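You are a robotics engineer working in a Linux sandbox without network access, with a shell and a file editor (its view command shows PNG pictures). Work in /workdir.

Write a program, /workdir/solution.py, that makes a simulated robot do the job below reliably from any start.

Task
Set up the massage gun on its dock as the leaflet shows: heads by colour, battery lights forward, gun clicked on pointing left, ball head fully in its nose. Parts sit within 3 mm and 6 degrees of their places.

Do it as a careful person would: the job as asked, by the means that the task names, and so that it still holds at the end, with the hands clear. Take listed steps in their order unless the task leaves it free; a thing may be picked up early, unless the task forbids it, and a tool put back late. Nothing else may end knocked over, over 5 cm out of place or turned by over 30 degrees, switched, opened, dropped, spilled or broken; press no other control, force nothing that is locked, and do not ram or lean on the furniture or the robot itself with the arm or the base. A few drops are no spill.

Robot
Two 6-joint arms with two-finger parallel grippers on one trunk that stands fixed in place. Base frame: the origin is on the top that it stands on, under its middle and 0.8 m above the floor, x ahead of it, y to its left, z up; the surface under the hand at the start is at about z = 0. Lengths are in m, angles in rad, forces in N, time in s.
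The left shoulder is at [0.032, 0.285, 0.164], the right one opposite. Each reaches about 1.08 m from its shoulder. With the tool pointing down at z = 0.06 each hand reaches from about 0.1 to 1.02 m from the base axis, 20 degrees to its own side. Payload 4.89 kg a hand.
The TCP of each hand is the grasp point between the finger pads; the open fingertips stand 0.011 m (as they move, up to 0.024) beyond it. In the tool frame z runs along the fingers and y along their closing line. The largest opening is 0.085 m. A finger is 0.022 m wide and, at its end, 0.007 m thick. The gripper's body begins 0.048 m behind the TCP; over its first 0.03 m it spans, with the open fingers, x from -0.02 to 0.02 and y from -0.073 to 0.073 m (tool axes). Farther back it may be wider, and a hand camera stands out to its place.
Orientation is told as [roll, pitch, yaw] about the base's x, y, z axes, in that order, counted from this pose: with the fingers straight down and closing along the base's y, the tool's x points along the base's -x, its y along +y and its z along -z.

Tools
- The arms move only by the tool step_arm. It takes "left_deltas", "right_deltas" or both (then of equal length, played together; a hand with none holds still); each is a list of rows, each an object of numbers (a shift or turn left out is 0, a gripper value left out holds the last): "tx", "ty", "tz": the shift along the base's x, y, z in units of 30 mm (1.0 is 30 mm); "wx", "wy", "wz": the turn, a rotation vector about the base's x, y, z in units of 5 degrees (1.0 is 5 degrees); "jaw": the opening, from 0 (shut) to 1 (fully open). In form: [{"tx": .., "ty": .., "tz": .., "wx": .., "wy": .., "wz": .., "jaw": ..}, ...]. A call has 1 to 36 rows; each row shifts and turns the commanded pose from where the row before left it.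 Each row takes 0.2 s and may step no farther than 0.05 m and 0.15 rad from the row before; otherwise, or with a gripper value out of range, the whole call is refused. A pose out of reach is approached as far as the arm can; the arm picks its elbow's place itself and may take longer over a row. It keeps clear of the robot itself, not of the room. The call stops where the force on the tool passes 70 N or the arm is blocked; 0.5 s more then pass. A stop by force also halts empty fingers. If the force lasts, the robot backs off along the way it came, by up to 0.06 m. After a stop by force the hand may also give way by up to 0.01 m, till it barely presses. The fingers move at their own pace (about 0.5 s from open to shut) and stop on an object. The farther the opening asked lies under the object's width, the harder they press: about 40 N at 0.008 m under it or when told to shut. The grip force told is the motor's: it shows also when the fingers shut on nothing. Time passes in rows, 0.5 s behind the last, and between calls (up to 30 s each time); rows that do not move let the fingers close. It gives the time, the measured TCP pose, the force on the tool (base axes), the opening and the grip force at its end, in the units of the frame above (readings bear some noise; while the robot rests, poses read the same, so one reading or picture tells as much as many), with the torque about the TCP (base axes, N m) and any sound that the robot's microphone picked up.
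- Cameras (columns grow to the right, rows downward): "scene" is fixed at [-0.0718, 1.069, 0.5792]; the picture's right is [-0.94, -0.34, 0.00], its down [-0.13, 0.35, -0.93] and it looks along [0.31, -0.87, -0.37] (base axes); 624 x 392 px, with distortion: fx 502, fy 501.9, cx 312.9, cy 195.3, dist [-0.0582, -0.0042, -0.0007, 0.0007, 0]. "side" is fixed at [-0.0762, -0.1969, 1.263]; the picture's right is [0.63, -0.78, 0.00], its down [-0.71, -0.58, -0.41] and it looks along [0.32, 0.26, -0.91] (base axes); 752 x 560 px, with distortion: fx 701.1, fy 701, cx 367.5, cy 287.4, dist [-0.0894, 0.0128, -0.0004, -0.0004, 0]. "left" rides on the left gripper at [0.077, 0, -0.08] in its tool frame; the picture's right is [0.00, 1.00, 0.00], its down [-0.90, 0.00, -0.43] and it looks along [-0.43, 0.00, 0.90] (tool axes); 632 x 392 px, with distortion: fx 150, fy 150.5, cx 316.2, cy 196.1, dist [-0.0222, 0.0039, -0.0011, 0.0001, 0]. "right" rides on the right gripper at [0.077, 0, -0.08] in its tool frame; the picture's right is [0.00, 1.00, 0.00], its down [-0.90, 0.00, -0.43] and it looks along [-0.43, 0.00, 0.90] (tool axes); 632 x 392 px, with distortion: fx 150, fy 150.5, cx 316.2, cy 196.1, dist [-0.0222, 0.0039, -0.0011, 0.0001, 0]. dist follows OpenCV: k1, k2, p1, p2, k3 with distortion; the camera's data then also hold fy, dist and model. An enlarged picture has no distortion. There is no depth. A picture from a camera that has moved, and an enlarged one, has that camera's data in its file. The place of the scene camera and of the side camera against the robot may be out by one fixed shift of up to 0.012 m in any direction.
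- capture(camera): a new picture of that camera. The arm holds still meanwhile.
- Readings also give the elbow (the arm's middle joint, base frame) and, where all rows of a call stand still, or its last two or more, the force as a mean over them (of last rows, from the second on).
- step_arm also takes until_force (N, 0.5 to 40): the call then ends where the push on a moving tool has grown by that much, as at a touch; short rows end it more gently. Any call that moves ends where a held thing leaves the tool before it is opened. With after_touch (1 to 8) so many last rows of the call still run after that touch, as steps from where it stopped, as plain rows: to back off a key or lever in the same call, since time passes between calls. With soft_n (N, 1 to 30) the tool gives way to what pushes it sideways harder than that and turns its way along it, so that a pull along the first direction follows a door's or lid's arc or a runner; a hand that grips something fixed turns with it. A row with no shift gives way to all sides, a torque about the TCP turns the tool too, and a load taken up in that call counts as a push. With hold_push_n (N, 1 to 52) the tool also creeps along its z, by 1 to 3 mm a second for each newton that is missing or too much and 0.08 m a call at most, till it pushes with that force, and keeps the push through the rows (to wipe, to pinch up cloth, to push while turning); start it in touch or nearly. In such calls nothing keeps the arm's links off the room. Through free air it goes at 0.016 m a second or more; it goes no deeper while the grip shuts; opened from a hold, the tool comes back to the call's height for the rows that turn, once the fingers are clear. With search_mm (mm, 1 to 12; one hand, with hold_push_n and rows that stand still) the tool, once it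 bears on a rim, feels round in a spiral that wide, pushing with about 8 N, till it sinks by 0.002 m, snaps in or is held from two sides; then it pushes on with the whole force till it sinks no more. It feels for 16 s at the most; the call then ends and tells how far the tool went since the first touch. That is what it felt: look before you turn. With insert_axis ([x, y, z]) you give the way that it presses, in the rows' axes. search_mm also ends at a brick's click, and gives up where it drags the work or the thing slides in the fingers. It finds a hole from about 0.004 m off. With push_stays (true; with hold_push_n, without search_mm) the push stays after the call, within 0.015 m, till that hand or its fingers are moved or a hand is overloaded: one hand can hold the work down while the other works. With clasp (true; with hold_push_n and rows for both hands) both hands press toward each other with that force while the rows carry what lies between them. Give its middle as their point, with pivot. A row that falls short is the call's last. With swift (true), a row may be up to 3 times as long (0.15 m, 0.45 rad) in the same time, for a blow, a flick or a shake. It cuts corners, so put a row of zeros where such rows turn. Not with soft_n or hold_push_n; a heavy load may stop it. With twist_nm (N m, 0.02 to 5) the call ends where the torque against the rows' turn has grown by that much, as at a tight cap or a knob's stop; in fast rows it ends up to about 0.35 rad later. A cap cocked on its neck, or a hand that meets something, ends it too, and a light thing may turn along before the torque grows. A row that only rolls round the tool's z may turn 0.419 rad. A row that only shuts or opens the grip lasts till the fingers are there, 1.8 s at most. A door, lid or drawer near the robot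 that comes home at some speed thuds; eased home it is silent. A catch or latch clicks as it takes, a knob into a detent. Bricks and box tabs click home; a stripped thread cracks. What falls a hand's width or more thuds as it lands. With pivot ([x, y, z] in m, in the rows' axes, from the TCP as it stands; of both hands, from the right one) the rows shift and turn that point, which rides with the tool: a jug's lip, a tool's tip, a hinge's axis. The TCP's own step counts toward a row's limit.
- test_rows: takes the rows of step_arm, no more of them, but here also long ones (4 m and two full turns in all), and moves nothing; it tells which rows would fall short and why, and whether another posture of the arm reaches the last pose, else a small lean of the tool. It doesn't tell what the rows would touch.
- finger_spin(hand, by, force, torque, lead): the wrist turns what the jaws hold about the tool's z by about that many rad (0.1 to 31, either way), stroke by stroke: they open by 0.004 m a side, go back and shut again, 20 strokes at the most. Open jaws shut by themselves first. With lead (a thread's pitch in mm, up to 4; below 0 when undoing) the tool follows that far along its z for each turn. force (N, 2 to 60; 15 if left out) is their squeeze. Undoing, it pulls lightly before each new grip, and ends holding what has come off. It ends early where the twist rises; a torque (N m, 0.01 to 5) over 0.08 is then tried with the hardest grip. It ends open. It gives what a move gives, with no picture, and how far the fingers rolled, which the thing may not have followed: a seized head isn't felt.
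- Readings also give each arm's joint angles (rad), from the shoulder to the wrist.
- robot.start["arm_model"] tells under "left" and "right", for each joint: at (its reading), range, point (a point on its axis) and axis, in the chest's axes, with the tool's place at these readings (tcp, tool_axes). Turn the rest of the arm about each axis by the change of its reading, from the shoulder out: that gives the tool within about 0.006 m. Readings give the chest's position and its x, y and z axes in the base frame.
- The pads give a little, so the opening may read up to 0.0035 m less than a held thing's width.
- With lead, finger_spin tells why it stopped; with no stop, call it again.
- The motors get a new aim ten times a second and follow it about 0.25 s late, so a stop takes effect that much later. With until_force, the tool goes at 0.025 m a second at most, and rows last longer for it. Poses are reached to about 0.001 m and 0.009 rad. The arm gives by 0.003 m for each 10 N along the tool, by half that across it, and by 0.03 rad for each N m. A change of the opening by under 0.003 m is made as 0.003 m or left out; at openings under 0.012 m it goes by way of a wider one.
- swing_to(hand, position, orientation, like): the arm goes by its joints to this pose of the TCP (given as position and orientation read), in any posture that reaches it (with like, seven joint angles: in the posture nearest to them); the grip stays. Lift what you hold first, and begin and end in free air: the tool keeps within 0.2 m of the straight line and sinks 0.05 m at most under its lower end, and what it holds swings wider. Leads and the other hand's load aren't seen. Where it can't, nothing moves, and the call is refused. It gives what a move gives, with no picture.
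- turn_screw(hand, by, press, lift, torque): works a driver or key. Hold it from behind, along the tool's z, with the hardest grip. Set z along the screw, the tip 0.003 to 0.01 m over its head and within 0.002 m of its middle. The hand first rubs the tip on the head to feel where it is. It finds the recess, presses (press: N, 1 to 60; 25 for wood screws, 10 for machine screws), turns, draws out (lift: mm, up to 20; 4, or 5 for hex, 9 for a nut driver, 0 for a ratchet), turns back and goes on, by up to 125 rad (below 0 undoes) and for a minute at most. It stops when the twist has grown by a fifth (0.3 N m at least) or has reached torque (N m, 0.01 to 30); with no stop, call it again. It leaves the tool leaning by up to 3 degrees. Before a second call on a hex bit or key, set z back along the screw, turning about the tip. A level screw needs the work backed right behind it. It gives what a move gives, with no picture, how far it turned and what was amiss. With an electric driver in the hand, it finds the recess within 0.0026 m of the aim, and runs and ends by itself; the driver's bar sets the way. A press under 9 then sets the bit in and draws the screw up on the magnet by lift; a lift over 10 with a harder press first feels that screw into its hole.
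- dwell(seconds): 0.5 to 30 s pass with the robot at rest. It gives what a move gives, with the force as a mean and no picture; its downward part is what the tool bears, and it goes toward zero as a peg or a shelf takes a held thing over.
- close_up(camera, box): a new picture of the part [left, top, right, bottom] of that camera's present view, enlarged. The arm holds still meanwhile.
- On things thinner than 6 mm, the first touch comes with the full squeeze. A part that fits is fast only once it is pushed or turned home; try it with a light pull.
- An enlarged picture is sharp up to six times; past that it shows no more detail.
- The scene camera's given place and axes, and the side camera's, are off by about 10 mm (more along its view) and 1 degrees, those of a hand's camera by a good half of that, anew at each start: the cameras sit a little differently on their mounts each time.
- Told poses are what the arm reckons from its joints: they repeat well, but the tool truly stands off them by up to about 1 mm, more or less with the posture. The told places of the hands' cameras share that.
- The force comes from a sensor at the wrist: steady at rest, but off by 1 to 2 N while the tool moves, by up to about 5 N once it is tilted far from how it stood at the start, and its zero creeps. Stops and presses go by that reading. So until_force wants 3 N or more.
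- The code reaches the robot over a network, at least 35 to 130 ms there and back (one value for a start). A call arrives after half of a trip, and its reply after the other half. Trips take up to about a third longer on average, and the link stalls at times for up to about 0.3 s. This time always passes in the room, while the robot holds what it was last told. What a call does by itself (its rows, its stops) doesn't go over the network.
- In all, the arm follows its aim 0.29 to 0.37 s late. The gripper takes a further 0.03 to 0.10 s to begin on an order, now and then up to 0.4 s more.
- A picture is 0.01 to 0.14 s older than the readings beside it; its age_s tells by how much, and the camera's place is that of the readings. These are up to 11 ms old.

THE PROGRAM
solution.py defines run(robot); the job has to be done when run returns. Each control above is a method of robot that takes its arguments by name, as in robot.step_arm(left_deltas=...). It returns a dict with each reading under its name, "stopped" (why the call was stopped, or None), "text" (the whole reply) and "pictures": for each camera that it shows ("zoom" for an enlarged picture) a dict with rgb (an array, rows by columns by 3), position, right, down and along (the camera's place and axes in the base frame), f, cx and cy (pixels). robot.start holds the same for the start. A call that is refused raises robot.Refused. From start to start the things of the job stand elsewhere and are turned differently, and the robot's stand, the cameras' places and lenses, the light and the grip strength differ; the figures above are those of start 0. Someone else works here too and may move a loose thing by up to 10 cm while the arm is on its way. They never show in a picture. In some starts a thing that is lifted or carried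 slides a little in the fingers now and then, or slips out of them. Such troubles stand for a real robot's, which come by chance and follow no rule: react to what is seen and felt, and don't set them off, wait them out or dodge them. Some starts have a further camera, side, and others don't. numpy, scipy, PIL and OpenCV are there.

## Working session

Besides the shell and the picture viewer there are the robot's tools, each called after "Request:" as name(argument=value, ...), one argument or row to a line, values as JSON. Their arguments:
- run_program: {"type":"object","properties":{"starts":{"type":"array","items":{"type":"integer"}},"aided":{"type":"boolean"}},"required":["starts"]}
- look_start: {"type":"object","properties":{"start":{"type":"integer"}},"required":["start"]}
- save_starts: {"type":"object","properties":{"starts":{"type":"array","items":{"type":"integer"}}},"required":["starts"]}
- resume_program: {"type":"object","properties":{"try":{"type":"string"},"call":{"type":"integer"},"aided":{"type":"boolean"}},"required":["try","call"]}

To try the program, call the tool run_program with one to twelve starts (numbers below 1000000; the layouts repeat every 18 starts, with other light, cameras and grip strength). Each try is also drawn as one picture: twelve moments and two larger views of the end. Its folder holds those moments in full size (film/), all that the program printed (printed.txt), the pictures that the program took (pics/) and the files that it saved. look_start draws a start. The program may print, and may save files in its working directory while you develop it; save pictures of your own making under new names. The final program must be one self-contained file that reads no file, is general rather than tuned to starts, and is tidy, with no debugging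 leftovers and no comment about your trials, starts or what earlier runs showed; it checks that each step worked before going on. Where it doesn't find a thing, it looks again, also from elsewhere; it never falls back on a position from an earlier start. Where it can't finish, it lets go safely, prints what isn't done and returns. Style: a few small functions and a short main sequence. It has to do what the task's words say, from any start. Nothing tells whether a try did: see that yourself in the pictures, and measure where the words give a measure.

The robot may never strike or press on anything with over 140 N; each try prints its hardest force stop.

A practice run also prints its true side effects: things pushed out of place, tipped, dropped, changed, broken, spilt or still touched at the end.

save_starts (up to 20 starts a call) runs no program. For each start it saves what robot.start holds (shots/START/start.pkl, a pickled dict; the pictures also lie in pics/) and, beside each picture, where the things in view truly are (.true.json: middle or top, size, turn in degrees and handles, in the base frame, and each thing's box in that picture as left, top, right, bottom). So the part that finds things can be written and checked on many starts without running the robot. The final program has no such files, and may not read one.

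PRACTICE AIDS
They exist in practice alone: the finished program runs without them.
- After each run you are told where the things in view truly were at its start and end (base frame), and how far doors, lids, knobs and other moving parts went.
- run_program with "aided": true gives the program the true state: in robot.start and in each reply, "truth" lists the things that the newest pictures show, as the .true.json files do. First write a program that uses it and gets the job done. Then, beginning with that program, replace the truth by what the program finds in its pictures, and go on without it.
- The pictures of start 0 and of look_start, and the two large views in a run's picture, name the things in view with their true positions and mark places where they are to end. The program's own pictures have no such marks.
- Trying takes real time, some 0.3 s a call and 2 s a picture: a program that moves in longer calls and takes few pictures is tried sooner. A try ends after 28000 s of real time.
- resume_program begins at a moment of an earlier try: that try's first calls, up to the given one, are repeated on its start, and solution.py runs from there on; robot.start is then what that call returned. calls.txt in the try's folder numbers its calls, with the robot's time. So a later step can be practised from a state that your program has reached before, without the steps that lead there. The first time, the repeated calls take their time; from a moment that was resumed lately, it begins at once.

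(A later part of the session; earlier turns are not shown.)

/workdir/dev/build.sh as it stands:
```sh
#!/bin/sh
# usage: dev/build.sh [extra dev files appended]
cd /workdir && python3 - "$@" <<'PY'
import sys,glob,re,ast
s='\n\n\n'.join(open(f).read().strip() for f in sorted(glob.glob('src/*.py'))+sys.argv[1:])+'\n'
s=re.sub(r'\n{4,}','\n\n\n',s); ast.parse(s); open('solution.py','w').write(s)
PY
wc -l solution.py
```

Request:
run_program(
  starts=[411,429,393,375],
  aided=true,
)

```text
start 411: the program ran to its end; ended at 611 s after 268 calls; force stops 0; side effects: none; picture: runs/027_start411/film.png
truly, at the start (base frame, m): flat massage head middle [0.395, -0.078, 0.037], turned -90.0 degrees; bullet massage head middle [0.431, 0.085, 0.043], turned -75.0 degrees; fork massage head middle [0.395, -0.188, 0.047], turned -90.0 degrees; wedge massage head middle [0.453, 0.039, 0.033], turned -12.0 degrees; cushion massage head middle [0.438, -0.132, 0.037], turned -8.0 degrees; spiked massage head middle [0.395, -0.023, 0.041], turned -90.0 degrees; battery pack middle [0.402, 0.211, 0.059], turned -18.0 degrees; ball massage head middle [0.25, 0.181, 0.029], turned -94.0 degrees; massage gun middle [0.278, -0.282, 0.053], turned 0.0 degrees; mat spray trigger middle [0.41, -0.419, 0.18], turned to -0.0 degrees (shut 0.0, open 20.0); mat spray middle [0.44, -0.415, 0.112], turned 8.0 degrees; foam roller middle [0.58, -0.46, 0.165], turned 0.0 degrees; massage gun leaflet middle [0.568, -0.05, 0.133], turned -90.0 degrees; sponge middle [0.325, -0.425, 0.016]; add key middle [0.231, -0.405, 0.059], slid to -0.0 (shut 0.0, open 0.002); start key middle [0.231, -0.445, 0.059], slid to -0.0 (shut 0.0, open 0.002)
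truly, at the end (base frame, m): flat massage head middle [0.294, -0.038, 0.049], turned -96.0 degrees; bullet massage head middle [0.294, -0.095, 0.059], turned -78.0 degrees; fork massage head middle [0.294, -0.152, 0.059], turned -90.0 degrees; wedge massage head middle [0.236, -0.038, 0.058], turned -92.0 degrees; cushion massage head middle [0.236, -0.095, 0.053], turned 35.0 degrees; spiked massage head middle [0.236, -0.152, 0.053], turned -90.0 degrees; battery pack middle [0.265, 0.038, 0.065], turned -91.0 degrees; ball massage head middle [0.266, 0.129, 0.159], turned 123.0 degrees; massage gun middle [0.265, 0.05, 0.141], turned -90.0 degrees; mat spray trigger middle [0.41, -0.419, 0.18], turned to -0.0 degrees (shut 0.0, open 20.0); foam roller middle [0.58, -0.46, 0.165], turned 0.0 degrees; massage ball middle [0.532, -0.608, 0.038], turned 0.0 degrees; massage ball middle [0.532, -0.672, 0.038], turned 0.0 degrees; mat spray middle [0.44, -0.415, 0.112], turned 8.0 degrees; massage ball middle [0.587, -0.64, 0.038], turned 0.0 degrees; ball bowl middle [0.55, -0.64, 0.028], turned 0.0 degrees
truly, parts that move: mat spray trigger turns from 0 (shut) to 20 (open) degrees: -0 at the start, -0 to -0 on the way, -0 at the end; add key slides from 0 (shut) to 2 (open) mm: -0 at the start, -0 to -0 on the way, -0 at the end; start key slides from 0 (shut) to 2 (open) mm: -0 at the start, -0 to -0 on the way, -0 at the end; clear key slides from 0 (shut) to 2 (open) mm: -0 at the start, -0 to -0 on the way, -0 at the end
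The massage gun is set up.

start 429: the program ran to its end; ended at 590 s after 263 calls; force stops 0; side effects: none; picture: runs/027_start429/film.png
truly, at the start (base frame, m): flat massage head middle [0.395, -0.078, 0.037], turned -90.0 degrees; bullet massage head middle [0.431, 0.085, 0.043], turned -75.0 degrees; fork massage head middle [0.395, -0.188, 0.047], turned -90.0 degrees; wedge massage head middle [0.453, 0.039, 0.033], turned -12.0 degrees; cushion massage head middle [0.438, -0.132, 0.037], turned -8.0 degrees; spiked massage head middle [0.395, -0.023, 0.041], turned -90.0 degrees; battery pack middle [0.402, 0.211, 0.059], turned -18.0 degrees; ball massage head middle [0.25, 0.181, 0.029], turned -94.0 degrees; massage gun middle [0.278, -0.282, 0.053], turned 0.0 degrees; mat spray trigger middle [0.41, -0.419, 0.18], turned to -0.0 degrees (shut 0.0, open 20.0); foam roller middle [0.58, -0.46, 0.165], turned 0.0 degrees; mat spray middle [0.44, -0.415, 0.112], turned 8.0 degrees; massage gun leaflet middle [0.568, -0.05, 0.133], turned -90.0 degrees; sponge middle [0.325, -0.425, 0.016]; add key middle [0.231, -0.405, 0.059], slid to -0.0 (shut 0.0, open 0.002); start key middle [0.231, -0.445, 0.059], slid to -0.0 (shut 0.0, open 0.002)
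truly, at the end (base frame, m): flat massage head middle [0.294, -0.038, 0.049], turned -100.0 degrees; bullet massage head middle [0.294, -0.095, 0.059], turned -69.0 degrees; fork massage head middle [0.294, -0.152, 0.059], turned -90.0 degrees; wedge massage head middle [0.236, -0.038, 0.058], turned -92.0 degrees; cushion massage head middle [0.236, -0.095, 0.053], turned 31.0 degrees; spiked massage head middle [0.236, -0.152, 0.053], turned -90.0 degrees; battery pack middle [0.265, 0.038, 0.065], turned -90.0 degrees; ball massage head middle [0.265, 0.128, 0.16], turned 100.0 degrees; massage gun middle [0.265, 0.05, 0.141], turned -90.0 degrees; mat spray trigger middle [0.41, -0.419, 0.18], turned to -0.0 degrees (shut 0.0, open 20.0); foam roller middle [0.58, -0.46, 0.165], turned 0.0 degrees; massage ball middle [0.532, -0.608, 0.038], turned 0.0 degrees; massage ball middle [0.532, -0.672, 0.038], turned 0.0 degrees; mat spray middle [0.44, -0.415, 0.112], turned 8.0 degrees; massage ball middle [0.587, -0.64, 0.038], turned 0.0 degrees; ball bowl middle [0.55, -0.64, 0.028], turned 0.0 degrees
truly, parts that move: mat spray trigger turns from 0 (shut) to 20 (open) degrees: -0 at the start, -0 to -0 on the way, -0 at the end; add key slides from 0 (shut) to 2 (open) mm: -0 at the start, -0 to -0 on the way, -0 at the end; start key slides from 0 (shut) to 2 (open) mm: -0 at the start, -0 to -0 on the way, -0 at the end; clear key slides from 0 (shut) to 2 (open) mm: -0 at the start, -0 to -0 on the way, -0 at the end
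The massage gun is set up.

start 393: the program ran to its end; ended at 585 s after 268 calls; force stops 0; side effects: none; picture: runs/027_start393/film.png
truly, at the start (base frame, m): flat massage head middle [0.395, -0.078, 0.037], turned -90.0 degrees; bullet massage head middle [0.431, 0.085, 0.043], turned -75.0 degrees; fork massage head middle [0.395, -0.188, 0.047], turned -90.0 degrees; wedge massage head middle [0.453, 0.039, 0.033], turned -12.0 degrees; cushion massage head middle [0.438, -0.132, 0.037], turned -8.0 degrees; spiked massage head middle [0.395, -0.023, 0.041], turned -90.0 degrees; battery pack middle [0.402, 0.211, 0.059], turned -18.0 degrees; ball massage head middle [0.25, 0.181, 0.029], turned -94.0 degrees; massage gun middle [0.278, -0.282, 0.053], turned 0.0 degrees; mat spray trigger middle [0.41, -0.419, 0.18], turned to -0.0 degrees (shut 0.0, open 20.0); massage gun leaflet middle [0.568, -0.05, 0.133], turned -90.0 degrees; foam roller middle [0.58, -0.46, 0.165], turned 0.0 degrees; mat spray middle [0.44, -0.415, 0.112], turned 8.0 degrees; sponge middle [0.325, -0.425, 0.016]; add key middle [0.231, -0.405, 0.059], slid to -0.0 (shut 0.0, open 0.002); start key middle [0.231, -0.445, 0.059], slid to -0.0 (shut 0.0, open 0.002)
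truly, at the end (base frame, m): flat massage head middle [0.294, -0.038, 0.049], turned -100.0 degrees; bullet massage head middle [0.294, -0.095, 0.059], turned -78.0 degrees; fork massage head middle [0.294, -0.152, 0.059], turned -90.0 degrees; wedge massage head middle [0.236, -0.038, 0.058], turned -93.0 degrees; cushion massage head middle [0.236, -0.095, 0.053], turned 34.0 degrees; spiked massage head middle [0.236, -0.152, 0.053], turned -90.0 degrees; battery pack middle [0.265, 0.038, 0.065], turned -90.0 degrees; ball massage head middle [0.265, 0.128, 0.159], turned 52.0 degrees; massage gun middle [0.265, 0.05, 0.141], turned -90.0 degrees; mat spray trigger middle [0.41, -0.419, 0.18], turned to -0.0 degrees (shut 0.0, open 20.0); foam roller middle [0.58, -0.46, 0.165], turned 0.0 degrees; massage ball middle [0.532, -0.608, 0.038], turned 0.0 degrees; massage ball middle [0.532, -0.672, 0.038], turned 0.0 degrees; mat spray middle [0.44, -0.415, 0.112], turned 8.0 degrees; massage ball middle [0.587, -0.64, 0.038], turned 0.0 degrees; ball bowl middle [0.55, -0.64, 0.028], turned 0.0 degrees
truly, parts that move: mat spray trigger turns from 0 (shut) to 20 (open) degrees: -0 at the start, -0 to -0 on the way, -0 at the end; add key slides from 0 (shut) to 2 (open) mm: -0 at the start, -0 to -0 on the way, -0 at the end; start key slides from 0 (shut) to 2 (open) mm: -0 at the start, -0 to -0 on the way, -0 at the end; clear key slides from 0 (shut) to 2 (open) mm: -0 at the start, -0 to -0 on the way, -0 at the end
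The massage gun is set up.

start 375: the program ran to its end; ended at 681 s after 309 calls; force stops 0; side effects: none; picture: runs/027_start375/film.png
truly, at the start (base frame, m): flat massage head middle [0.395, -0.078, 0.037], turned -90.0 degrees; bullet massage head middle [0.431, 0.085, 0.043], turned -75.0 degrees; fork massage head middle [0.395, -0.188, 0.047], turned -90.0 degrees; wedge massage head middle [0.453, 0.039, 0.033], turned -12.0 degrees; cushion massage head middle [0.438, -0.132, 0.037], turned -8.0 degrees; spiked massage head middle [0.395, -0.023, 0.041], turned -90.0 degrees; battery pack middle [0.402, 0.211, 0.059], turned -18.0 degrees; ball massage head middle [0.25, 0.181, 0.029], turned -94.0 degrees; massage gun middle [0.278, -0.282, 0.053], turned 0.0 degrees; mat spray trigger middle [0.41, -0.419, 0.18], turned to -0.0 degrees (shut 0.0, open 20.0); foam roller middle [0.58, -0.46, 0.165], turned 0.0 degrees; mat spray middle [0.44, -0.415, 0.112], turned 8.0 degrees; massage gun leaflet middle [0.568, -0.05, 0.133], turned -90.0 degrees; sponge middle [0.325, -0.425, 0.016]; add key middle [0.231, -0.405, 0.059], slid to -0.0 (shut 0.0, open 0.002); start key middle [0.231, -0.445, 0.059], slid to -0.0 (shut 0.0, open 0.002)
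truly, at the end (base frame, m): flat massage head middle [0.294, -0.038, 0.049], turned -87.0 degrees; bullet massage head middle [0.294, -0.095, 0.059], turned -71.0 degrees; fork massage head middle [0.294, -0.152, 0.059], turned -90.0 degrees; wedge massage head middle [0.237, -0.038, 0.058], turned -89.0 degrees; cushion massage head middle [0.236, -0.095, 0.053], turned 51.0 degrees; spiked massage head middle [0.236, -0.152, 0.053], turned -90.0 degrees; battery pack middle [0.265, 0.038, 0.065], turned -90.0 degrees; ball massage head middle [0.265, 0.129, 0.16], turned 73.0 degrees; massage gun middle [0.265, 0.05, 0.141], turned -90.0 degrees; mat spray trigger middle [0.41, -0.419, 0.18], turned to -0.0 degrees (shut 0.0, open 20.0); foam roller middle [0.58, -0.46, 0.165], turned 0.0 degrees; massage ball middle [0.532, -0.608, 0.038], turned 0.0 degrees; massage ball middle [0.532, -0.672, 0.038], turned 0.0 degrees; mat spray middle [0.44, -0.415, 0.112], turned 8.0 degrees; massage ball middle [0.587, -0.64, 0.038], turned 0.0 degrees; ball bowl middle [0.55, -0.64, 0.028], turned 0.0 degrees
truly, parts that move: mat spray trigger turns from 0 (shut) to 20 (open) degrees: -0 at the start, -0 to -0 on the way, -0 at the end; add key slides from 0 (shut) to 2 (open) mm: -0 at the start, -0 to -0 on the way, -0 at the end; start key slides from 0 (shut) to 2 (open) mm: -0 at the start, -0 to -0 on the way, -0 at the end; clear key slides from 0 (shut) to 2 (open) mm: -0 at the start, -0 to -0 on the way, -0 at the end
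cushion head: the right hand was stopped: stopped in row 2 (right hand): the held thing left the tool; the commanded pose is now the measured one
battery: the left hand was stopped: stopped in row 3 (left hand): the held thing left the tool; the commanded pose is now the measured one
The massage gun is set up.
```

```bash
cd /workdir; python3 dev/brief.py 027; grep -h -A9 "MOVE wedge" runs/027_start*/log.txt | cut -c1-190; cat dev/check.py
```

```text
## 027_start375 [309 948s] END
   [81] gauge [81] shares [0.76, 0.64] vis 178 tip shift [-0.4, 0.9, -0.4] rot [0.4, 0.2, 0.0] err [0.5, 2.3, 0.2] tilt 0.3/0 <bullet>
   [102] gauge [102] shares [0.92, 0.92] vis 166 tip shift [0.4, 0.4, -0.0] rot [0.8, 0.8, 0.0] err [0.2, 2.1, -0.9] tilt 1.1/2 <flat h>
   [141] reply right stopped in row 2 (right hand): the held thing left the tool; the comma None F [0.0, 0.0, -0.9] at [0.4391, -0.13, 0.0938] w 0.0245 <cushio>
   [141] !! TROUBLE in pick : the right hand was stopped: stopped in row 2 (right hand): the held thing left the tool; the commanded pose is now the measured one <cushio>
   [143] search cushion head <cushio>
   [151] == MOVE cushion head right cost 1.6 w 34 lean 0/0 from [0.437, -0.129, 0.037] to [0.236, -0.094, 0.053] cam [0.5, -0.9, 0.0] 
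   [187] gauge [187] shares [0.83, 0.79] vis 170 tip shift [0.6, -0.5, 2.5] rot [-0.3, -1.3, 0.1] err [-1.2, 2.0, 0.6] tilt 1.6/1 dyaw -0.6 <wedge >
   [206] reply left stopped in row 3 (left hand): the held thing left the tool; the comman None F [0.2, -0.3, -0.5] at [0.4007, 0.2113, 0.1253] w 0.0272 <batter>
   [206] !! TROUBLE in pick : the left hand was stopped: stopped in row 3 (left hand): the held thing left the tool; the commanded pose is now the measured one <batter>
   [208] search battery <batter>
   [216] == MOVE battery left cost 1.3 w 36 lean 0/0 from [0.403, 0.21, 0.059] to [0.265, 0.038, 0.065] cam [1.0, 0.0, -0.0] 
   [231] feel short 28.4 off [-0.5, -0.0, 28.4] F [0.0, -0.2, -1.8] <batter>
## 027_start393 [268 820s] END
## 027_start411 [268 844s] END
   [77] gauge [77] shares [0.72, 0.48] vis 183 tip shift [0.4, 1.2, -1.0] rot [0.7, 0.7, -0.0] err [-0.4, 2.3, -0.8] tilt 1.2/1 <bullet>
   [99] gauge [99] shares [0.81, 0.69] vis 161 tip shift [0.7, 1.1, 0.7] rot [0.8, -0.1, -0.0] err [-0.5, 2.4, -0.4] tilt 0.6/2 <flat h>
   [104] feel short 19.0 off [-0.0, 0.1, 19.0] F [-0.3, 0.9, -0.5] <flat h>
   [106] gauge [106] shares [0.81, 0.83] vis 156 tip shift [0.2, 1.1, 0.8] rot [1.4, -0.4, -0.0] err [-0.8, 2.1, -1.0] tilt 0.6/1 <flat h>
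   [147] gauge [147] shares [0.76, 0.51] vis 171 tip shift [-1.0, 0.9, -0.4] rot [0.8, 0.5, -0.0] err [-0.3, 2.1, -0.9] tilt 1.0/3 <cushio>
   [211] gauge [211] shares [0.75, 0.75] vis 702 tip shift [-0.2, -0.2, -0.6] rot [0.0, 0.1, -0.1] err [0.0, 2.2, 0.2] tilt 0.1/2 dyaw 0.3 <gun ri>
## 027_start429 [263 819s] END
   [240] feel short 18.7 off [0.3, 18.7, 0.5] F [0.6, 1.2, -0.4] <ball h>
[174 550s] == MOVE wedge head left cost 11.5 w 23 lean 15/45 from [0.452, 0.04, 0.034] to [0.236, -0.037, 0.058] cam [-0.0, 0.7, -0.7]
[178 564s]   confirm wedge head True [178] share 0.51 vis 197 err [-1.2, -0.3, 1.8] tilt 58.1/58 dyaw 9.5
[183 571s]   feel short 1.2 off [-1.0, -0.1, -0.7] F [-0.5, -0.4, 0.2]
[185 576s]   picked w 0.0229 grip 38.0
[187 589s]   gauge [187] shares [0.83, 0.79] vis 170 tip shift [0.6, -0.5, 2.5] rot [-0.3, -1.3, 0.1] err [-1.2, 2.0, 0.6] tilt 1.6/1 dyaw -0.6
[188 590s]   confirm dock True [188] share 0.94 vis 846 err [-0.8, 0.5, 0.5] tilt 0.0/0 dyaw -0.1
[192 612s]   feel short 5.0 off [0.1, 0.7, 5.0] F [-1.6, -1.4, -0.2]
[198 627s]   confirm dock True [196, 198] share 0.99 vis 1887 err [-0.4, -0.0, -0.1] tilt 0.0/0 dyaw 0.0
[198 627s]   confirm wedge head True [196, 198] share 0.66 vis 302 err [0.0, -0.1, -1.2] tilt 0.0/0 dyaw 0.2
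[198 627s]   inspected wedge head seated [0.4, -0.0, -1.1] tilt 0.0 yaw 1.1 | true [0.236, -0.038, 0.058] -89.0 0 
--
[156 506s] == MOVE wedge head left cost 11.5 w 23 lean 15/45 from [0.454, 0.038, 0.032] to [0.236, -0.04, 0.058] cam [-0.0, 0.7, -0.7]
[160 518s]   confirm wedge head True [160] share 0.52 vis 198 err [1.4, -0.9, 0.2] tilt 57.6/58 dyaw 7.6
[163 522s]   feel short 1.0 off [0.3, -0.3, 0.9] F [0.0, -0.4, 1.2]
[165 528s]   picked w 0.0229 grip 48.4
[167 538s]   gauge [167] shares [0.85, 0.84] vis 199 tip shift [0.6, 0.1, 0.9] rot [1.0, -0.0, -0.4] err [1.5, -1.3, 0.5] tilt 1.0/1 dyaw 3.0
[168 539s]   confirm dock True [168] share 0.96 vis 718 err [1.0, -1.2, 0.4] tilt 0.0/0 dyaw -0.2
[171 555s]   feel short 4.3 off [-0.1, 0.5, 4.3] F [0.1, -0.2, 2.3]
[177 572s]   confirm dock True [175, 177] share 0.99 vis 1939 err [0.8, -0.8, 0.1] tilt 0.0/0 dyaw 0.0
[177 572s]   confirm wedge head True [175, 177] share 0.68 vis 298 err [0.7, -0.5, -0.6] tilt 0.0/0 dyaw 0.9
[177 572s]   inspected wedge head seated [-0.1, 0.3, -0.6] tilt 0.0 yaw -2.1 | true [0.236, -0.038, 0.058] -93.0 0 
--
[158 520s] == MOVE wedge head left cost 11.8 w 23 lean 17/45 from [0.452, 0.039, 0.032] to [0.235, -0.037, 0.057] cam [-0.0, 0.7, -0.7]
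[162 532s]   confirm wedge head True [162] share 0.57 vis 201 err [-1.0, -0.5, 0.4] tilt 59.8/58 dyaw 3.4
[165 537s]   feel short 1.1 off [0.0, -0.5, 0.9] F [0.0, -0.5, -0.3]
[167 542s]   picked w 0.0229 grip 47.4
[169 554s]   gauge [169] shares [0.83, 0.73] vis 189 tip shift [-2.2, -0.8, 1.6] rot [1.1, -2.0, -0.5] err [-0.1, 0.3, 0.0] tilt 2.7/3 dyaw 1.8
[170 555s]   confirm dock True [170] share 0.99 vis 680 err [0.0, -0.2, 0.0] tilt 0.1/0 dyaw 0.0
[173 570s]   feel short 4.3 off [0.5, -0.1, 4.2] F [1.4, -0.1, 0.6]
[179 587s]   confirm dock True [177, 179] share 0.98 vis 2084 err [-0.3, -0.0, -0.1] tilt 0.1/0 dyaw 0.1
[179 587s]   confirm wedge head True [177, 179] share 0.68 vis 304 err [-0.2, -0.5, -0.6] tilt 0.1/0 dyaw 1.2
[179 587s]   inspected wedge head seated [0.0, -0.5, -0.5] tilt 0.0 yaw -0.9 | true [0.236, -0.038, 0.058] -92.0 0 
--
[148 489s] == MOVE wedge head left cost 11.5 w 23 lean 15/45 from [0.452, 0.039, 0.033] to [0.236, -0.038, 0.057] cam [-0.0, 0.7, -0.7]
[152 501s]   confirm wedge head True [152] share 0.56 vis 201 err [0.1, -0.3, 0.8] tilt 56.6/58 dyaw 5.8
[155 505s]   feel short 0.5 off [0.1, 0.0, -0.5] F [0.4, 0.5, -0.4]
[157 512s]   picked w 0.0228 grip 42.8
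[159 522s]   gauge [159] shares [0.9, 0.87] vis 188 tip shift [0.5, 0.3, -0.5] rot [0.6, 1.1, -0.3] err [0.7, -0.2, 0.5] tilt 1.5/2 dyaw 1.8
[160 523s]   confirm dock True [160] share 0.99 vis 691 err [0.2, -0.4, 0.4] tilt 0.1/0 dyaw -0.1
[162 537s]   feel short 4.2 off [0.4, 0.2, 4.2] F [-0.7, -1.0, -0.3]
[168 552s]   confirm dock True [166, 168] share 0.99 vis 2091 err [-0.5, -0.0, 0.2] tilt 0.1/0 dyaw 0.0
[168 553s]   confirm wedge head True [166, 168] share 0.69 vis 305 err [-0.3, 0.2, -0.4] tilt 0.1/0 dyaw 0.7
[168 553s]   inspected wedge head seated [0.2, 0.2, -0.5] tilt 0.0 yaw -1.3 | true [0.236, -0.038, 0.058] -92.0 0 
# usage: check.py RUN : nothing but the printed lines of the tries
import sys,glob
for f in sorted(glob.glob('/workdir/runs/%s_start*/printed.txt'%sys.argv[1])): print(f.split('/')[3],open(f).read().strip().replace('\n',' | '))
```

```bash
cd /workdir; dev/build.sh; cp solution.py dev/final_v3.py; diff dev/final_v2.py solution.py; grep -n "truth\|pickle\|open(" solution.py | head
```

```text
1310 solution.py
199c199
<          [hold(41, 32)], 2)]
---
>          [hold(41, 32), hold(30, 23, 90)], 2)]
```

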